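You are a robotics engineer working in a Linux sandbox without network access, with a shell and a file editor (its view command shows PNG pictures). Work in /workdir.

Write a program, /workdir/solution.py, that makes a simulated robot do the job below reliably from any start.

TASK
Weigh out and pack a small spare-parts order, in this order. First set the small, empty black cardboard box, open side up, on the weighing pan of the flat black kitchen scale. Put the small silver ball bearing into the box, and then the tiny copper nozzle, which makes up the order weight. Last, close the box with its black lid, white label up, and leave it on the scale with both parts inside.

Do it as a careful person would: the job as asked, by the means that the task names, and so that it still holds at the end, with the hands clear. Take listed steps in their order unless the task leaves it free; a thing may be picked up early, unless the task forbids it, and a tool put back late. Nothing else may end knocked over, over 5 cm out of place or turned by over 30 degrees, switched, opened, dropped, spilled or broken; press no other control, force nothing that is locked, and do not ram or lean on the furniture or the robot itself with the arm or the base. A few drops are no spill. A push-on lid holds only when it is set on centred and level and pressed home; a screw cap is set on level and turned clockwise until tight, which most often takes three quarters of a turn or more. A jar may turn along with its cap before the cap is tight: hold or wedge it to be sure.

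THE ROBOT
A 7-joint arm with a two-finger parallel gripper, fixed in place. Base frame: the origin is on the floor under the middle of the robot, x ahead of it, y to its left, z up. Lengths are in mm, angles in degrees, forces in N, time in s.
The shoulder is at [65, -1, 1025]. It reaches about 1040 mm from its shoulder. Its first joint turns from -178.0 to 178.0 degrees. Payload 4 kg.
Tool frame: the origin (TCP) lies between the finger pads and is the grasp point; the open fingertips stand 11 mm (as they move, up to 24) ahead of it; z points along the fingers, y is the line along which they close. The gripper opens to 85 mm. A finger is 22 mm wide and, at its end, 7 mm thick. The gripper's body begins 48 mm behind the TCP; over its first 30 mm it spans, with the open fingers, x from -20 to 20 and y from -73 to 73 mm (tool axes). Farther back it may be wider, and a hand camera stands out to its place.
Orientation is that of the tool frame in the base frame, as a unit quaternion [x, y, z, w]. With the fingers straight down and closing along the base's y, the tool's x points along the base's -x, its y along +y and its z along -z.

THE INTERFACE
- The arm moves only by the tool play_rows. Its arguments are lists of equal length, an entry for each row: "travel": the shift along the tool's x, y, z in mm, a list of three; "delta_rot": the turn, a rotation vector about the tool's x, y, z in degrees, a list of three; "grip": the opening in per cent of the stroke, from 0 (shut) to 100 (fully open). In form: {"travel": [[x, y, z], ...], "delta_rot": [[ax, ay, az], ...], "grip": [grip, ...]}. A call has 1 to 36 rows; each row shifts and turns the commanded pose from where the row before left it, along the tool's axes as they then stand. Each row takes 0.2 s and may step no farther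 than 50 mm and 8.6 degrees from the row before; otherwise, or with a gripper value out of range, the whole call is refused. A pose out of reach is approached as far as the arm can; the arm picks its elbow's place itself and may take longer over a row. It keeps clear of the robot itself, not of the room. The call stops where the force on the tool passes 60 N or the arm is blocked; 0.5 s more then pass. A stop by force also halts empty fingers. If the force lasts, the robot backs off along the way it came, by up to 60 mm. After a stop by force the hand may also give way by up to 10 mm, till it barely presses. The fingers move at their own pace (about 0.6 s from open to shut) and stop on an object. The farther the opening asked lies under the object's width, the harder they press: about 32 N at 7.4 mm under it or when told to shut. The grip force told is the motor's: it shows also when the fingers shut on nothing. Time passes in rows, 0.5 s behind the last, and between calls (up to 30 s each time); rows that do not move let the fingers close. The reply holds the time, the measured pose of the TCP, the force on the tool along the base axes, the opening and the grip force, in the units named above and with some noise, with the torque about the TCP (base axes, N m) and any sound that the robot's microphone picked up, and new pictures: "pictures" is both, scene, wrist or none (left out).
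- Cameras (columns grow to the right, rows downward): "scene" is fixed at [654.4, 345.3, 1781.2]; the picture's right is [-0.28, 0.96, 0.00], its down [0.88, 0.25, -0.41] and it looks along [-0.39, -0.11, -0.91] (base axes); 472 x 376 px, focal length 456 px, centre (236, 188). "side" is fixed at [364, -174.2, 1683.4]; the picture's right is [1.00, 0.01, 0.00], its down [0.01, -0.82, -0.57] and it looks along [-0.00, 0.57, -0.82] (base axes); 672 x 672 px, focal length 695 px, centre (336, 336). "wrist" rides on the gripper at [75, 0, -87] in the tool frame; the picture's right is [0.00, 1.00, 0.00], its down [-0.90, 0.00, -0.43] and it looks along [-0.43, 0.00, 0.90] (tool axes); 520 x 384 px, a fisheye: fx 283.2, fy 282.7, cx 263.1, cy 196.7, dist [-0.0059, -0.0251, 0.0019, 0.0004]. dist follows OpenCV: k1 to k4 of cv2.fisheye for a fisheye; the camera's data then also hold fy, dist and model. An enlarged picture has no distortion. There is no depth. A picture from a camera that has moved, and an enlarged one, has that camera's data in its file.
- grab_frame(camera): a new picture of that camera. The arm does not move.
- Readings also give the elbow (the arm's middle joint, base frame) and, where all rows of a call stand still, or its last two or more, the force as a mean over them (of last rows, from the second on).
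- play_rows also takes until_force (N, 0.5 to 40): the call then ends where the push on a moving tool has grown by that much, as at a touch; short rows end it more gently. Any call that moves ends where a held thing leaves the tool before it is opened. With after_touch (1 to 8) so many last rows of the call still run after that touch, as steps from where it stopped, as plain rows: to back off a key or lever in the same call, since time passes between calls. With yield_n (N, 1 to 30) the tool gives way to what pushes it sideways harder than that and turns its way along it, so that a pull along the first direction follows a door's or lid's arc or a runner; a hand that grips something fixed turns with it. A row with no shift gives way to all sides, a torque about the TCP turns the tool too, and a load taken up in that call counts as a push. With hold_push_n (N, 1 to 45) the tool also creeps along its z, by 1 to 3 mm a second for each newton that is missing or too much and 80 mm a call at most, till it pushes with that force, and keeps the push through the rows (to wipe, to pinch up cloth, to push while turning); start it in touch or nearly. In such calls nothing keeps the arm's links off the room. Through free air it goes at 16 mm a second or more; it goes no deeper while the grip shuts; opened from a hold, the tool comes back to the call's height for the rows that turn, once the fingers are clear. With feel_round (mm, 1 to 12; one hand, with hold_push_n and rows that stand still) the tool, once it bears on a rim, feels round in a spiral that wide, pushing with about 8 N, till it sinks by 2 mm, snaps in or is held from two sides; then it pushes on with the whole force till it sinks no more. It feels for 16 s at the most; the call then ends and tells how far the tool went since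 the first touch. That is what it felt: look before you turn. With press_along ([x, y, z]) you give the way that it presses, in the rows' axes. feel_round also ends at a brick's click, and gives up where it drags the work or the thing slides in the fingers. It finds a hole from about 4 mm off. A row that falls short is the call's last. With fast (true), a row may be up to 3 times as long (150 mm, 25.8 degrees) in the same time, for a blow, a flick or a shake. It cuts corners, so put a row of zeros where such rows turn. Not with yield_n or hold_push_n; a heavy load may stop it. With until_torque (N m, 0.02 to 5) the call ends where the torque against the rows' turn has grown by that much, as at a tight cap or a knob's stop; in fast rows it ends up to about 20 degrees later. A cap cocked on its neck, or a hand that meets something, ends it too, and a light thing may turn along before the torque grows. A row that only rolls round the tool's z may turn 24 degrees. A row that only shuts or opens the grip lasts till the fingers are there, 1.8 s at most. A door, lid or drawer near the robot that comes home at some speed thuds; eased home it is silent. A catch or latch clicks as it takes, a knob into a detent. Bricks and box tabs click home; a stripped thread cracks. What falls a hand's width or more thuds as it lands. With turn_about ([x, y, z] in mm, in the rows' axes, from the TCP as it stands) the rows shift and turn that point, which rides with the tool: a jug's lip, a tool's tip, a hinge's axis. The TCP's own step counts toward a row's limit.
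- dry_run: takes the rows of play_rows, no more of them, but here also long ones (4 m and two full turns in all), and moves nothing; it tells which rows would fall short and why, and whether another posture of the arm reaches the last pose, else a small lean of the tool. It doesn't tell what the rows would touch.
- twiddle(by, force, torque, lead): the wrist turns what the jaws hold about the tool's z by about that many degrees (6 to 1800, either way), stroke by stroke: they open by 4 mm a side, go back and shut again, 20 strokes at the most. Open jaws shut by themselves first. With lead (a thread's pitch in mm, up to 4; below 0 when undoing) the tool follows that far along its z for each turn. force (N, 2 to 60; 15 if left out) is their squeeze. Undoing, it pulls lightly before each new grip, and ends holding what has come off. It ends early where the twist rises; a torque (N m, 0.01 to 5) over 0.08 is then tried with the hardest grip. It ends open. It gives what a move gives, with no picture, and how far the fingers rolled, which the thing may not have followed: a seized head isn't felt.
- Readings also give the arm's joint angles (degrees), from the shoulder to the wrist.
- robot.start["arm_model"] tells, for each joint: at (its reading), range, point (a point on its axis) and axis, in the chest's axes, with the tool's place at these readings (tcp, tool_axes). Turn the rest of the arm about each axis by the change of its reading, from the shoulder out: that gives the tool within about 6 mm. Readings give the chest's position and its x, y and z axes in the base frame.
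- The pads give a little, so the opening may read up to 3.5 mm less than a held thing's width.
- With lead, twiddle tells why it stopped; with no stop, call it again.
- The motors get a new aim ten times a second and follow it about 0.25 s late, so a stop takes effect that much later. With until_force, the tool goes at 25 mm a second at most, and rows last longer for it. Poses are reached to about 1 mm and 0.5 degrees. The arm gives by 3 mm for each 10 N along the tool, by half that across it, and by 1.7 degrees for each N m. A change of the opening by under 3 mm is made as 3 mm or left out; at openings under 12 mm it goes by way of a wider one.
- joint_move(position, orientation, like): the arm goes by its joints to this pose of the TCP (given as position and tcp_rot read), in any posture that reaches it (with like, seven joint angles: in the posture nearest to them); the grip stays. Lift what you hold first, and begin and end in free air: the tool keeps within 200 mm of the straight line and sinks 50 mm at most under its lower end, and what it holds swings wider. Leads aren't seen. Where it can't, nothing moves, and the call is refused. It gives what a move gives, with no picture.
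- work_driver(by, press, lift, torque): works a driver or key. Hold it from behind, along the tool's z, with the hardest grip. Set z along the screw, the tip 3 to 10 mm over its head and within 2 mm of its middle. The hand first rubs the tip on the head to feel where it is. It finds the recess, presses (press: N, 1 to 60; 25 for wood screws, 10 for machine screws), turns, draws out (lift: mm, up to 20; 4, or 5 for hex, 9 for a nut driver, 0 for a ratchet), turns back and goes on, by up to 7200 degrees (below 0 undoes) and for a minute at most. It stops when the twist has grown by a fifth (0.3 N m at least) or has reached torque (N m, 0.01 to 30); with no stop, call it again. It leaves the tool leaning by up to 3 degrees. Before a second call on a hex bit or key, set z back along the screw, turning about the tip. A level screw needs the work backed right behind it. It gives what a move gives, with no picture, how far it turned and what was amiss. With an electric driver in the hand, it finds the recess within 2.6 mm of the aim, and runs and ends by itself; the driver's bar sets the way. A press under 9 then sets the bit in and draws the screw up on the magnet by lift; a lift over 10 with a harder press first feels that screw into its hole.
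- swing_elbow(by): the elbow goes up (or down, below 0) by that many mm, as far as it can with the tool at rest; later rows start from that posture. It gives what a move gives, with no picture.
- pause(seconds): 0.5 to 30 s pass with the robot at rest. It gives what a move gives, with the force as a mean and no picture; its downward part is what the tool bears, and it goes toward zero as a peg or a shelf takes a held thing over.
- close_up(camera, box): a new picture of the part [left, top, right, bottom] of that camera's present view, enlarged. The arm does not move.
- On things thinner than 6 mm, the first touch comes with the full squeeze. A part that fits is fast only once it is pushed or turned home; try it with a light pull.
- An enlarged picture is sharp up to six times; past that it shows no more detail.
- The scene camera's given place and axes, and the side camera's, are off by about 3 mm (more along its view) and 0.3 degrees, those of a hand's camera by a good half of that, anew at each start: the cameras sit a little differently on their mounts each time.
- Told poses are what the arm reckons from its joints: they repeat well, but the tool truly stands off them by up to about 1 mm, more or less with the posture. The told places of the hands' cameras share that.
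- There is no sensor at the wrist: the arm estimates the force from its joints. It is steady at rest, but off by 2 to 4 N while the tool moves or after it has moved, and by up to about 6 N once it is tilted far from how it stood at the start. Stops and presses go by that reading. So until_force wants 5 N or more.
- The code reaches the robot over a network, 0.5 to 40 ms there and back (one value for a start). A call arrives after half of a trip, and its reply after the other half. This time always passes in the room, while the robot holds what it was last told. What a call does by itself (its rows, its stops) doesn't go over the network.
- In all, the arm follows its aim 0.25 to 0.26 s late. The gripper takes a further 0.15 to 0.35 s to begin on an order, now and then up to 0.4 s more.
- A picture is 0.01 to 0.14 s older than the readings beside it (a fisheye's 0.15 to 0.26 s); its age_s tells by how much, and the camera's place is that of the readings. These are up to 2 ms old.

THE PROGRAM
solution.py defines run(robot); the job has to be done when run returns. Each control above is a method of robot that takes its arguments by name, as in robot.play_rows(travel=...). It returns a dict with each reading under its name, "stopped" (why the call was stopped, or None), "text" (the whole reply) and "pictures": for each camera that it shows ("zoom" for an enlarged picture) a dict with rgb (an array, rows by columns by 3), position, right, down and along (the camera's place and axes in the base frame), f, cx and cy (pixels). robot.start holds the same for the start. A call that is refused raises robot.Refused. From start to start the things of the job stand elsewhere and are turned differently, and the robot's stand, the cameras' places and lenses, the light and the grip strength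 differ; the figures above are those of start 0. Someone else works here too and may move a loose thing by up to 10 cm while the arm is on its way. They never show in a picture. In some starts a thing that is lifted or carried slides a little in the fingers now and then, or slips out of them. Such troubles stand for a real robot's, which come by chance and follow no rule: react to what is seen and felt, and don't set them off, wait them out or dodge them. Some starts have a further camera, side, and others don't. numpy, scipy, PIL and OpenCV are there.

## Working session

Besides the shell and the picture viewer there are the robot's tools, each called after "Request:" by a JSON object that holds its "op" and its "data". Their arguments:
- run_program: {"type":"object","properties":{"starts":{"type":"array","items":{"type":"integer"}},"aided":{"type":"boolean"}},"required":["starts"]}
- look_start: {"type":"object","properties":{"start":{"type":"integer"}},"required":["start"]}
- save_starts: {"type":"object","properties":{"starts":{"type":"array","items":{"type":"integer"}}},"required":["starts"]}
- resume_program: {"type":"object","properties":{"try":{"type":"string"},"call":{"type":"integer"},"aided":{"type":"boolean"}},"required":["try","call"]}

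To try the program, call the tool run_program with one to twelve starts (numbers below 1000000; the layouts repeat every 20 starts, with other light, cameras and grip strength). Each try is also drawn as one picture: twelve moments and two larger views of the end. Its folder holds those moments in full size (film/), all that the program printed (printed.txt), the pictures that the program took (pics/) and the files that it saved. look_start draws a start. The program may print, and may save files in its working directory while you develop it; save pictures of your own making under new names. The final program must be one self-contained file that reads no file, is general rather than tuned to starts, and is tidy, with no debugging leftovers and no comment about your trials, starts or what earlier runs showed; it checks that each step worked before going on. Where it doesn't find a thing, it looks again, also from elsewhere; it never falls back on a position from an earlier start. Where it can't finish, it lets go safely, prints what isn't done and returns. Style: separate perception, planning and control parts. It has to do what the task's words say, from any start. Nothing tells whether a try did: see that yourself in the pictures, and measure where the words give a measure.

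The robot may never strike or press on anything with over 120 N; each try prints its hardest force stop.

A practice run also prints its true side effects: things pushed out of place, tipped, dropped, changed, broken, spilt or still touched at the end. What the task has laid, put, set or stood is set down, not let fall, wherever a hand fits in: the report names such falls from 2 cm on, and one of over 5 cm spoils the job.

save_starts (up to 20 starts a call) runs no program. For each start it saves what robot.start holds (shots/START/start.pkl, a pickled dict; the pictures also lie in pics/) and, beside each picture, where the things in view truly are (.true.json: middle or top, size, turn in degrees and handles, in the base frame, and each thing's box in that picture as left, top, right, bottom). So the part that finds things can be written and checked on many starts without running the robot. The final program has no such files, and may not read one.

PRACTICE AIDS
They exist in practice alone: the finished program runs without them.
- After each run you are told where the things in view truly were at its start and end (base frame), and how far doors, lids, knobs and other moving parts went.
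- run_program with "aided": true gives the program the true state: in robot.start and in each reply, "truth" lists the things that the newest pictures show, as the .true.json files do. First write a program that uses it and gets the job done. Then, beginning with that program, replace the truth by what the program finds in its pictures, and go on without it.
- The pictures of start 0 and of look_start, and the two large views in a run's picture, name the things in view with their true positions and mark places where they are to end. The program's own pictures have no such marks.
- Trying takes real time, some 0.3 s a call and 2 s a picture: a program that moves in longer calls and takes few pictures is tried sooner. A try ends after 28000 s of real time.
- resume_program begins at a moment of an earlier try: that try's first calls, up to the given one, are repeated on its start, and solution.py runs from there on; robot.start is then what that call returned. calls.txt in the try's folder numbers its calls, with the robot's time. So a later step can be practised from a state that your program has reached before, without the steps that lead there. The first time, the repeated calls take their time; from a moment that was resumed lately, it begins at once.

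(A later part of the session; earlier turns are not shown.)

Request:
{"op": "run_program", "data": {"starts": [704,705,706,707,708,709,710,711,712,713]}}

```text
start 704: the program ran to its end; ended at 150 s after 125 calls; force stops 0; side effects: none; picture: runs/040_start704/film.png
truly, at the start (base frame, mm): nozzle box middle [641.0, 82.0, 887.0], turned 173.0 degrees; kitchen scale pan top [444.0, 473.0, 898.0], turned -45.0 degrees; ball bearing middle [525.0, 359.0, 883.0], turned 149.0 degrees; copper nozzle middle [438.0, 284.0, 886.0], turned 18.0 degrees; nozzle box lid middle [620.0, 352.0, 886.0], turned -37.0 degrees; kitchen scale tare button middle [409.0, 360.0, 899.0], slid to -0.0 (shut 0.0, open 2.0)
truly, at the end (base frame, mm): nozzle box middle [444.0, 476.0, 905.0], turned -135.0 degrees; kitchen scale pan top [444.0, 473.0, 898.0], turned -45.0 degrees; ball bearing middle [445.0, 472.0, 903.0], turned -124.0 degrees; copper nozzle middle [453.0, 488.0, 906.0], turned 22.0 degrees; nozzle box lid middle [443.0, 475.0, 908.0], turned 45.0 degrees; kitchen scale middle [431.0, 460.0, 889.0], turned -45.0 degrees; kitchen scale tare button middle [409.0, 360.0, 899.0], slid to -0.0 (shut 0.0, open 2.0); frame corner screw middle [352.0, 666.0, 902.0], turned to 0.0 degrees (shut 0.0, open 1440.0); frame corner middle [390.0, 673.0, 889.0], turned -45.0 degrees; steel parts dish middle [721.0, 460.0, 901.0], turned -45.0 degrees; orange test cube middle [700.0, 608.0, 890.0], turned 5.0 degrees; white test cube middle [741.0, 586.0, 890.0], turned -20.0 degrees; blue test cube middle [759.0, 545.0, 890.0], turned -45.0 degrees; glass wash jar middle [261.0, 785.0, 925.0], turned -45.0 degrees; filament dryer dial middle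 [512.0, 837.0, 923.0], turned to 0.0 degrees (shut 0.0, open 180.0); spares case latch middle [803.0, 266.0, 965.0], slid to 0.0 (shut 0.0, open 26.0)
truly, parts that move: kitchen scale tare button slides from 0 (shut) to 2 (open) mm: -0 at the start, -0 to -0 on the way, -0 at the end; spares case latch slides from 0 (shut) to 26 (open) mm: 0 at the start, 0 to 0 on the way, 0 at the end; spares case lid turns from 0 (shut) to 96 (open) degrees: -0 at the start, -0 to -0 on the way, -0 at the end; frame corner screw turns from 0 (shut) to 1440 (open) degrees: 0 at the start, 0 to 0 on the way, 0 at the end; filament dryer dial turns from 0 (shut) to 180 (open) degrees: 0 at the start, 0 to 0 on the way, 0 at the end
Done: the box stands closed on the scale with the bearing and the nozzle in it.

start 705: the program ran to its end; ended at 152 s after 127 calls; force stops 0; side effects: none; picture: runs/040_start705/film.png
truly, at the start (base frame, mm): nozzle box middle [570.0, 445.0, 887.0], turned 61.0 degrees; kitchen scale pan top [409.0, 508.0, 898.0], turned -45.0 degrees; ball bearing middle [404.0, 312.0, 883.0], turned -51.0 degrees; copper nozzle middle [556.0, 147.0, 886.0], turned -97.0 degrees; nozzle box lid middle [477.0, 202.0, 886.0], turned 71.0 degrees; kitchen scale tare button middle [374.0, 395.0, 899.0], slid to -0.0 (shut 0.0, open 2.0)
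truly, at the end (base frame, mm): nozzle box middle [407.0, 511.0, 905.0], turned 45.0 degrees; kitchen scale pan top [409.0, 508.0, 898.0], turned -45.0 degrees; ball bearing middle [409.0, 506.0, 903.0], turned 38.0 degrees; copper nozzle middle [416.0, 523.0, 906.0], turned -78.0 degrees; nozzle box lid middle [408.0, 512.0, 908.0], turned 46.0 degrees; kitchen scale middle [396.0, 495.0, 889.0], turned -45.0 degrees; kitchen scale tare button middle [374.0, 395.0, 899.0], slid to -0.0 (shut 0.0, open 2.0); frame corner screw middle [317.0, 702.0, 902.0], turned to 0.0 degrees (shut 0.0, open 1440.0); frame corner middle [354.0, 708.0, 889.0], turned -45.0 degrees; steel parts dish middle [686.0, 495.0, 901.0], turned -45.0 degrees; orange test cube middle [664.0, 644.0, 890.0], turned 5.0 degrees; white test cube middle [705.0, 621.0, 890.0], turned -20.0 degrees; blue test cube middle [724.0, 580.0, 890.0], turned -45.0 degrees; glass wash jar middle [226.0, 820.0, 925.0], turned -45.0 degrees; filament dryer dial middle [476.0, 873.0, 923.0], turned to 0.0 degrees (shut 0.0, open 180.0); spares case latch middle [768.0, 301.0, 965.0], slid to 0.0 (shut 0.0, open 26.0)
truly, parts that move: kitchen scale tare button slides from 0 (shut) to 2 (open) mm: -0 at the start, -0 to -0 on the way, -0 at the end; spares case latch slides from 0 (shut) to 26 (open) mm: 0 at the start, 0 to 0 on the way, 0 at the end; spares case lid turns from 0 (shut) to 96 (open) degrees: -0 at the start, -0 to -0 on the way, -0 at the end; frame corner screw turns from 0 (shut) to 1440 (open) degrees: 0 at the start, 0 to 0 on the way, 0 at the end; filament dryer dial turns from 0 (shut) to 180 (open) degrees: 0 at the start, 0 to 0 on the way, 0 at the end
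Done: the box stands closed on the scale with the bearing and the nozzle in it.

start 706: the program ran to its end; ended at 161 s after 128 calls; force stops 0; side effects: none; picture: runs/040_start706/film.png
truly, at the start (base frame, mm): nozzle box middle [554.0, 210.0, 887.0], turned 22.0 degrees; kitchen scale pan top [409.0, 508.0, 898.0], turned -45.0 degrees; ball bearing middle [761.0, 120.0, 883.0], turned 15.0 degrees; copper nozzle middle [636.0, 207.0, 886.0], turned 133.0 degrees; nozzle box lid middle [433.0, 359.0, 886.0], turned 41.0 degrees; kitchen scale tare button middle [374.0, 395.0, 899.0], slid to -0.0 (shut 0.0, open 2.0); kitchen scale middle [396.0, 495.0, 889.0], turned -45.0 degrees
truly, at the end (base frame, mm): nozzle box middle [409.0, 512.0, 905.0], turned 45.0 degrees; kitchen scale pan top [409.0, 508.0, 898.0], turned -45.0 degrees; ball bearing middle [411.0, 506.0, 903.0], turned 136.0 degrees; copper nozzle middle [418.0, 523.0, 906.0], turned 165.0 degrees; nozzle box lid middle [409.0, 513.0, 908.0], turned 45.0 degrees; kitchen scale middle [396.0, 495.0, 889.0], turned -45.0 degrees; kitchen scale tare button middle [374.0, 395.0, 899.0], slid to -0.0 (shut 0.0, open 2.0); frame corner screw middle [317.0, 701.0, 902.0], turned to 0.0 degrees (shut 0.0, open 1440.0); frame corner middle [354.0, 708.0, 889.0], turned -45.0 degrees; steel parts dish middle [686.0, 495.0, 901.0], turned -45.0 degrees; orange test cube middle [665.0, 643.0, 890.0], turned 5.0 degrees; white test cube middle [706.0, 621.0, 890.0], turned -20.0 degrees; blue test cube middle [724.0, 580.0, 890.0], turned -45.0 degrees; glass wash jar middle [226.0, 820.0, 925.0], turned -45.0 degrees; filament dryer dial middle [477.0, 873.0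, 923.0], turned to 0.0 degrees (shut 0.0, open 180.0); spares case latch middle [768.0, 301.0, 965.0], slid to 0.0 (shut 0.0, open 26.0)
truly, parts that move: kitchen scale tare button slides from 0 (shut) to 2 (open) mm: -0 at the start, -0 to -0 on the way, -0 at the end; spares case latch slides from 0 (shut) to 26 (open) mm: 0 at the start, 0 to 0 on the way, 0 at the end; spares case lid turns from 0 (shut) to 96 (open) degrees: -0 at the start, -0 to -0 on the way, -0 at the end; frame corner screw turns from 0 (shut) to 1440 (open) degrees: 0 at the start, 0 to 0 on the way, 0 at the end; filament dryer dial turns from 0 (shut) to 180 (open) degrees: 0 at the start, 0 to 0 on the way, 0 at the end; printer door turns from 0 (shut) to 100 (open) degrees: 57.1 at the start, 57.1 to 57.1 on the way, 57.1 at the end; printer menu dial turns from 0 (shut) to 240 (open) degrees: 0 at the start, 0 to 0 on the way, 0 at the end
Done: the box stands closed on the scale with the bearing and the nozzle in it.

start 707: the program ran to its end; ended at 159 s after 131 calls; force stops 0; side effects: none; picture: runs/040_start707/film.png
truly, at the start (base frame, mm): nozzle box middle [610.0, 458.0, 887.0], turned 167.0 degrees; kitchen scale pan top [444.0, 543.0, 898.0], turned -45.0 degrees; ball bearing middle [684.0, 169.0, 883.0], turned -69.0 degrees; copper nozzle middle [624.0, 335.0, 886.0], turned 78.0 degrees; nozzle box lid middle [402.0, 313.0, 886.0], turned 7.0 degrees; kitchen scale tare button middle [409.0, 431.0, 899.0], slid to -0.0 (shut 0.0, open 2.0); spares case latch middle [803.0, 337.0, 965.0], slid to 0.0 (shut 0.0, open 26.0)
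truly, at the end (base frame, mm): nozzle box middle [441.0, 550.0, 905.0], turned -135.0 degrees; kitchen scale pan top [444.0, 543.0, 898.0], turned -45.0 degrees; ball bearing middle [442.0, 544.0, 903.0], turned 54.0 degrees; copper nozzle middle [450.0, 561.0, 906.0], turned 107.0 degrees; nozzle box lid middle [441.0, 549.0, 908.0], turned 45.0 degrees; kitchen scale middle [431.0, 531.0, 889.0], turned -45.0 degrees; kitchen scale tare button middle [409.0, 431.0, 899.0], slid to -0.0 (shut 0.0, open 2.0); frame corner screw middle [352.0, 737.0, 902.0], turned to 0.0 degrees (shut 0.0, open 1440.0); frame corner middle [389.0, 744.0, 889.0], turned -45.0 degrees; steel parts dish middle [721.0, 531.0, 901.0], turned -45.0 degrees; orange test cube middle [700.0, 679.0, 890.0], turned 5.0 degrees; white test cube middle [741.0, 656.0, 890.0], turned -20.0 degrees; blue test cube middle [759.0, 615.0, 890.0], turned -45.0 degrees; glass wash jar middle [261.0, 856.0, 925.0], turned -45.0 degrees; filament dryer dial middle [512.0, 908.0, 923.0], turned to 0.0 degrees (shut 0.0, open 180.0); spares case latch middle [803.0, 337.0, 965.0], slid to 0.0 (shut 0.0, open 26.0)
truly, parts that move: kitchen scale tare button slides from 0 (shut) to 2 (open) mm: -0 at the start, -0 to -0 on the way, -0 at the end; spares case latch slides from 0 (shut) to 26 (open) mm: 0 at the start, 0 to 0 on the way, 0 at the end; spares case lid turns from 0 (shut) to 96 (open) degrees: -0 at the start, -0 to -0 on the way, -0 at the end; frame corner screw turns from 0 (shut) to 1440 (open) degrees: 0 at the start, 0 to 0 on the way, 0 at the end; printer door turns from 0 (shut) to 100 (open) degrees: 57.1 at the start, 57.1 to 57.1 on the way, 57.1 at the end; filament dryer dial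 turns from 0 (shut) to 180 (open) degrees: 0 at the start, 0 to 0 on the way, 0 at the end
Done: the box stands closed on the scale with the bearing and the nozzle in it.

start 708: the program ran to its end; ended at 162 s after 130 calls; force stops 0; side effects: none; picture: runs/040_start708/film.png
truly, at the start (base frame, mm): nozzle box middle [497.0, 91.0, 887.0], turned -137.0 degrees; kitchen scale pan top [373.0, 472.0, 898.0], turned -45.0 degrees; ball bearing middle [542.0, 253.0, 883.0], turned 99.0 degrees; copper nozzle middle [568.0, 160.0, 886.0], turned 166.0 degrees; nozzle box lid middle [709.0, 127.0, 886.0], turned 150.0 degrees; kitchen scale tare button middle [339.0, 360.0, 899.0], slid to -0.0 (shut 0.0, open 2.0); spares case latch middle [733.0, 266.0, 965.0], slid to 0.0 (shut 0.0, open 26.0); kitchen scale middle [360.0, 460.0, 889.0], turned -45.0 degrees; spares case lid middle [805.0, 279.0, 977.0], turned to -0.0 degrees (shut 0.0, open 96.0); steel parts dish middle [650.0, 460.0, 901.0], turned -45.0 degrees; spares case middle [802.0, 278.0, 924.0], turned -80.0 degrees
truly, at the end (base frame, mm): nozzle box middle [371.0, 476.0, 905.0], turned -135.0 degrees; kitchen scale pan top [373.0, 473.0, 898.0], turned -45.0 degrees; ball bearing middle [372.0, 471.0, 903.0], turned -158.0 degrees; copper nozzle middle [380.0, 488.0, 906.0], turned -163.0 degrees; nozzle box lid middle [371.0, 476.0, 908.0], turned -135.0 degrees; kitchen scale middle [360.0, 460.0, 889.0], turned -45.0 degrees; kitchen scale tare button middle [339.0, 360.0, 899.0], slid to -0.0 (shut 0.0, open 2.0); frame corner screw middle [281.0, 666.0, 902.0], turned to 0.0 degrees (shut 0.0, open 1440.0); frame corner middle [319.0, 673.0, 889.0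], turned -45.0 degrees; steel parts dish middle [650.0, 460.0, 901.0], turned -45.0 degrees; orange test cube middle [629.0, 608.0, 890.0], turned 5.0 degrees; white test cube middle [670.0, 586.0, 890.0], turned -20.0 degrees; blue test cube middle [689.0, 545.0, 890.0], turned -45.0 degrees; glass wash jar middle [191.0, 785.0, 925.0], turned -45.0 degrees; spares case latch middle [733.0, 266.0, 965.0], slid to 0.0 (shut 0.0, open 26.0); filament dryer dial middle [441.0, 837.0, 923.0], turned to 0.0 degrees (shut 0.0, open 180.0)
truly, parts that move: kitchen scale tare button slides from 0 (shut) to 2 (open) mm: -0 at the start, -0 to -0 on the way, -0 at the end; spares case latch slides from 0 (shut) to 26 (open) mm: 0 at the start, 0 to 0 on the way, 0 at the end; spares case lid turns from 0 (shut) to 96 (open) degrees: -0 at the start, -0 to -0 on the way, -0 at the end; frame corner screw turns from 0 (shut) to 1440 (open) degrees: 0 at the start, 0 to 0 on the way, 0 at the end; printer door turns from 0 (shut) to 100 (open) degrees: 57.1 at the start, 57.1 to 57.1 on the way, 57.1 at the end; printer menu dial turns from 0 (shut) to 240 (open) degrees: 0 at the start, 0 to 0 on the way, 0 at the end; filament dryer dial turns from 0 (shut) to 180 (open) degrees: 0 at the start, 0 to 0 on the way, 0 at the end
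Done: the box stands closed on the scale with the bearing and the nozzle in it.

start 709: the program ran to its end; ended at 161 s after 129 calls; force stops 0; side effects: none; picture: runs/040_start709/film.png
truly, at the start (base frame, mm): nozzle box middle [579.0, 364.0, 887.0], turned -157.0 degrees; kitchen scale pan top [444.0, 473.0, 898.0], turned -45.0 degrees; ball bearing middle [702.0, 59.0, 883.0], turned -5.0 degrees; copper nozzle middle [430.0, 269.0, 886.0], turned -13.0 degrees; nozzle box lid middle [631.0, 82.0, 886.0], turned -124.0 degrees; kitchen scale tare button middle [409.0, 360.0, 899.0], slid to -0.0 (shut 0.0, open 2.0)
truly, at the end (base frame, mm): nozzle box middle [442.0, 476.0, 905.0], turned -135.0 degrees; kitchen scale pan top [444.0, 473.0, 898.0], turned -45.0 degrees; ball bearing middle [445.0, 470.0, 903.0], turned 127.0 degrees; copper nozzle middle [450.0, 487.0, 906.0], turned -16.0 degrees; nozzle box lid middle [441.0, 476.0, 908.0], turned -135.0 degrees; kitchen scale middle [431.0, 460.0, 889.0], turned -45.0 degrees; kitchen scale tare button middle [409.0, 360.0, 899.0], slid to -0.0 (shut 0.0, open 2.0); frame corner screw middle [352.0, 666.0, 902.0], turned to 0.0 degrees (shut 0.0, open 1440.0); frame corner middle [390.0, 673.0, 889.0], turned -45.0 degrees; steel parts dish middle [721.0, 460.0, 901.0], turned -45.0 degrees; orange test cube middle [700.0, 608.0, 890.0], turned 5.0 degrees; white test cube middle [741.0, 586.0, 890.0], turned -20.0 degrees; blue test cube middle [759.0, 545.0, 890.0], turned -45.0 degrees; glass wash jar middle [261.0, 785.0, 925.0], turned -45.0 degrees; filament dryer dial middle [512.0, 837.0, 923.0], turned to 0.0 degrees (shut 0.0, open 180.0); spares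 case latch middle [803.0, 266.0, 965.0], slid to 0.0 (shut 0.0, open 26.0)
truly, parts that move: kitchen scale tare button slides from 0 (shut) to 2 (open) mm: -0 at the start, -0 to -0 on the way, -0 at the end; spares case latch slides from 0 (shut) to 26 (open) mm: 0 at the start, 0 to 0 on the way, 0 at the end; spares case lid turns from 0 (shut) to 96 (open) degrees: -0 at the start, -0 to -0 on the way, -0 at the end; frame corner screw turns from 0 (shut) to 1440 (open) degrees: 0 at the start, 0 to 0 on the way, 0 at the end; filament dryer dial turns from 0 (shut) to 180 (open) degrees: 0 at the start, 0 to 0 on the way, 0 at the end
Done: the box stands closed on the scale with the bearing and the nozzle in it.

start 710: the program ran to its end; ended at 168 s after 135 calls; force stops 0; side effects: none; picture: runs/040_start710/film.png
truly, at the start (base frame, mm): nozzle box middle [424.0, 234.0, 887.0], turned 158.0 degrees; kitchen scale pan top [409.0, 508.0, 898.0], turned -45.0 degrees; ball bearing middle [574.0, 137.0, 883.0], turned 143.0 degrees; copper nozzle middle [578.0, 279.0, 886.0], turned -49.0 degrees; nozzle box lid middle [346.0, 332.0, 886.0], turned 144.0 degrees; kitchen scale tare button middle [374.0, 395.0, 899.0], slid to -0.0 (shut 0.0, open 2.0); kitchen scale middle [396.0, 495.0, 889.0], turned -45.0 degrees
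truly, at the end (base frame, mm): nozzle box middle [406.0, 515.0, 905.0], turned -135.0 degrees; kitchen scale pan top [409.0, 508.0, 898.0], turned -45.0 degrees; ball bearing middle [406.0, 508.0, 903.0], turned -97.0 degrees; copper nozzle middle [413.0, 525.0, 906.0], turned -15.0 degrees; nozzle box lid middle [407.0, 515.0, 908.0], turned -135.0 degrees; kitchen scale middle [396.0, 495.0, 889.0], turned -45.0 degrees; kitchen scale tare button middle [374.0, 395.0, 899.0], slid to -0.0 (shut 0.0, open 2.0); frame corner screw middle [317.0, 702.0, 902.0], turned to 0.0 degrees (shut 0.0, open 1440.0); frame corner middle [354.0, 708.0, 889.0], turned -45.0 degrees; steel parts dish middle [686.0, 495.0, 901.0], turned -45.0 degrees; orange test cube middle [664.0, 644.0, 890.0], turned 5.0 degrees; white test cube middle [705.0, 621.0, 890.0], turned -20.0 degrees; blue test cube middle [724.0, 580.0, 890.0], turned -45.0 degrees; glass wash jar middle [226.0, 820.0, 925.0], turned -45.0 degrees; filament dryer dial middle [476.0, 873.0, 923.0], turned to 0.0 degrees (shut 0.0, open 180.0); spares case latch middle [768.0, 301.0, 965.0], slid to 0.0 (shut 0.0, open 26.0)
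truly, parts that move: kitchen scale tare button slides from 0 (shut) to 2 (open) mm: -0 at the start, -0 to -0 on the way, -0 at the end; spares case latch slides from 0 (shut) to 26 (open) mm: 0 at the start, 0 to 0 on the way, 0 at the end; spares case lid turns from 0 (shut) to 96 (open) degrees: -0 at the start, -0 to -0 on the way, -0 at the end; frame corner screw turns from 0 (shut) to 1440 (open) degrees: 0 at the start, 0 to 0 on the way, 0 at the end; filament dryer dial turns from 0 (shut) to 180 (open) degrees: 0 at the start, 0 to 0 on the way, 0 at the end
Trying again: the box has moved.
Done: the box stands closed on the scale with the bearing and the nozzle in it.

start 711: the program ran to its end; ended at 160 s after 129 calls; force stops 0; side effects: none; picture: runs/040_start711/film.png
truly, at the start (base frame, mm): nozzle box middle [586.0, 282.0, 887.0], turned -180.0 degrees; kitchen scale pan top [409.0, 578.0, 898.0], turned -45.0 degrees; ball bearing middle [647.0, 316.0, 883.0], turned 146.0 degrees; copper nozzle middle [239.0, 475.0, 886.0], turned -58.0 degrees; nozzle box lid middle [635.0, 211.0, 886.0], turned -151.0 degrees; kitchen scale tare button middle [374.0, 466.0, 899.0], slid to -0.0 (shut 0.0, open 2.0)
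truly, at the end (base frame, mm): nozzle box middle [408.0, 584.0, 905.0], turned -135.0 degrees; kitchen scale pan top [409.0, 578.0, 898.0], turned -45.0 degrees; ball bearing middle [410.0, 579.0, 903.0], turned -109.0 degrees; copper nozzle middle [416.0, 596.0, 906.0], turned -76.0 degrees; nozzle box lid middle [409.0, 585.0, 908.0], turned -135.0 degrees; kitchen scale middle [396.0, 566.0, 889.0], turned -45.0 degrees; kitchen scale tare button middle [374.0, 466.0, 899.0], slid to -0.0 (shut 0.0, open 2.0); frame corner screw middle [317.0, 772.0, 902.0], turned to 0.0 degrees (shut 0.0, open 1440.0); frame corner middle [354.0, 779.0, 889.0], turned -45.0 degrees; steel parts dish middle [686.0, 566.0, 901.0], turned -45.0 degrees; orange test cube middle [665.0, 714.0, 890.0], turned 5.0 degrees; white test cube middle [706.0, 692.0, 890.0], turned -20.0 degrees; blue test cube middle [724.0, 651.0, 890.0], turned -45.0 degrees; glass wash jar middle [226.0, 891.0, 925.0], turned -45.0 degrees; filament dryer dial middle [477.0, 943.0, 923.0], turned to 0.0 degrees (shut 0.0, open 180.0); spares case latch middle [768.0, 372.0, 965.0], slid to 0.0 (shut 0.0, open 26.0)
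truly, parts that move: kitchen scale tare button slides from 0 (shut) to 2 (open) mm: -0 at the start, -0 to -0 on the way, -0 at the end; spares case latch slides from 0 (shut) to 26 (open) mm: 0 at the start, 0 to 0 on the way, 0 at the end; spares case lid turns from 0 (shut) to 96 (open) degrees: -0 at the start, -0 to -0 on the way, -0 at the end; frame corner screw turns from 0 (shut) to 1440 (open) degrees: 0 at the start, 0 to 0 on the way, 0 at the end; filament dryer dial turns from 0 (shut) to 180 (open) degrees: 0 at the start, 0 to 0 on the way, 0 at the end; printer door turns from 0 (shut) to 100 (open) degrees: 57.1 at the start, 57.1 to 57.1 on the way, 57.1 at the end
Done: the box stands closed on the scale with the bearing and the nozzle in it.

start 712: the program ran to its end; ended at 171 s after 135 calls; force stops 0; side effects: none; picture: runs/040_start712/film.png
truly, at the start (base frame, mm): nozzle box middle [366.0, 367.0, 887.0], turned -94.0 degrees; kitchen scale pan top [444.0, 543.0, 898.0], turned -45.0 degrees; ball bearing middle [751.0, 255.0, 883.0], turned 48.0 degrees; copper nozzle middle [542.0, 156.0, 886.0], turned 94.0 degrees; nozzle box lid middle [532.0, 224.0, 886.0], turned 47.0 degrees; kitchen scale tare button middle [409.0, 431.0, 899.0], slid to -0.0 (shut 0.0, open 2.0); kitchen scale middle [431.0, 530.0, 889.0], turned -45.0 degrees
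truly, at the end (base frame, mm): nozzle box middle [444.0, 548.0, 905.0], turned -135.0 degrees; kitchen scale pan top [444.0, 543.0, 898.0], turned -45.0 degrees; ball bearing middle [442.0, 537.0, 903.0], turned -152.0 degrees; copper nozzle middle [449.0, 555.0, 906.0], turned 106.0 degrees; nozzle box lid middle [444.0, 549.0, 908.0], turned 45.0 degrees; kitchen scale middle [431.0, 530.0, 889.0], turned -45.0 degrees; kitchen scale tare button middle [409.0, 431.0, 899.0], slid to -0.0 (shut 0.0, open 2.0); frame corner screw middle [352.0, 737.0, 902.0], turned to 0.0 degrees (shut 0.0, open 1440.0); frame corner middle [390.0, 743.0, 889.0], turned -45.0 degrees; steel parts dish middle [721.0, 530.0, 901.0], turned -45.0 degrees; orange test cube middle [700.0, 679.0, 890.0], turned 5.0 degrees; white test cube middle [741.0, 656.0, 890.0], turned -20.0 degrees; blue test cube middle [759.0, 615.0, 890.0], turned -45.0 degrees; glass wash jar middle [262.0, 856.0, 925.0], turned -45.0 degrees; filament dryer dial middle [512.0, 908.0, 923.0], turned to 0.0 degrees (shut 0.0, open 180.0); spares case latch middle [803.0, 336.0, 965.0], slid to 0.0 (shut 0.0, open 26.0)
truly, parts that move: kitchen scale tare button slides from 0 (shut) to 2 (open) mm: -0 at the start, -0 to -0 on the way, -0 at the end; spares case latch slides from 0 (shut) to 26 (open) mm: 0 at the start, 0 to 0 on the way, 0 at the end; spares case lid turns from 0 (shut) to 96 (open) degrees: -0 at the start, -0 to -0 on the way, -0 at the end; frame corner screw turns from 0 (shut) to 1440 (open) degrees: 0 at the start, 0 to 0 on the way, 0 at the end; filament dryer dial turns from 0 (shut) to 180 (open) degrees: 0 at the start, 0 to 0 on the way, 0 at the end
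Trying again: the thing slipped out of the fingers.
Done: the box stands closed on the scale with the bearing and the nozzle in it.

start 713: the program ran to its end; ended at 164 s after 128 calls; force stops 0; side effects: none; picture: runs/040_start713/film.png
truly, at the start (base frame, mm): nozzle box middle [579.0, 361.0, 887.0], turned -46.0 degrees; kitchen scale pan top [479.0, 508.0, 898.0], turned -45.0 degrees; ball bearing middle [687.0, 288.0, 883.0], turned -55.0 degrees; copper nozzle middle [489.0, 349.0, 886.0], turned -72.0 degrees; nozzle box lid middle [698.0, 194.0, 886.0], turned 123.0 degrees; kitchen scale tare button middle [445.0, 395.0, 899.0], slid to -0.0 (shut 0.0, open 2.0); kitchen scale middle [467.0, 495.0, 889.0], turned -45.0 degrees
truly, at the end (base frame, mm): nozzle box middle [476.0, 514.0, 905.0], turned 44.0 degrees; kitchen scale pan top [479.0, 508.0, 898.0], turned -45.0 degrees; ball bearing middle [477.0, 508.0, 903.0], turned 51.0 degrees; copper nozzle middle [485.0, 526.0, 906.0], turned -76.0 degrees; nozzle box lid middle [477.0, 515.0, 908.0], turned -136.0 degrees; kitchen scale middle [467.0, 495.0, 889.0], turned -45.0 degrees; kitchen scale tare button middle [445.0, 395.0, 899.0], slid to -0.0 (shut 0.0, open 2.0); frame corner screw middle [387.0, 701.0, 902.0], turned to 0.0 degrees (shut 0.0, open 1440.0); frame corner middle [425.0, 708.0, 889.0], turned -45.0 degrees; steel parts dish middle [757.0, 495.0, 901.0], turned -45.0 degrees; orange test cube middle [735.0, 643.0, 890.0], turned 5.0 degrees; white test cube middle [776.0, 621.0, 890.0], turned -20.0 degrees; blue test cube middle [795.0, 580.0, 890.0], turned -45.0 degrees; glass wash jar middle [297.0, 820.0, 925.0], turned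 -45.0 degrees; filament dryer dial middle [547.0, 873.0, 923.0], turned to 0.0 degrees (shut 0.0, open 180.0); spares case latch middle [839.0, 301.0, 965.0], slid to 0.0 (shut 0.0, open 26.0)
truly, parts that move: kitchen scale tare button slides from 0 (shut) to 2 (open) mm: -0 at the start, -0 to -0 on the way, -0 at the end; spares case latch slides from 0 (shut) to 26 (open) mm: 0 at the start, 0 to 0 on the way, 0 at the end; spares case lid turns from 0 (shut) to 96 (open) degrees: -0 at the start, -0 to -0 on the way, -0 at the end; frame corner screw turns from 0 (shut) to 1440 (open) degrees: 0 at the start, 0 to 0 on the way, 0 at the end; filament dryer dial turns from 0 (shut) to 180 (open) degrees: 0 at the start, 0 to 0 on the way, 0 at the end
Done: the box stands closed on the scale with the bearing and the nozzle in it.
```

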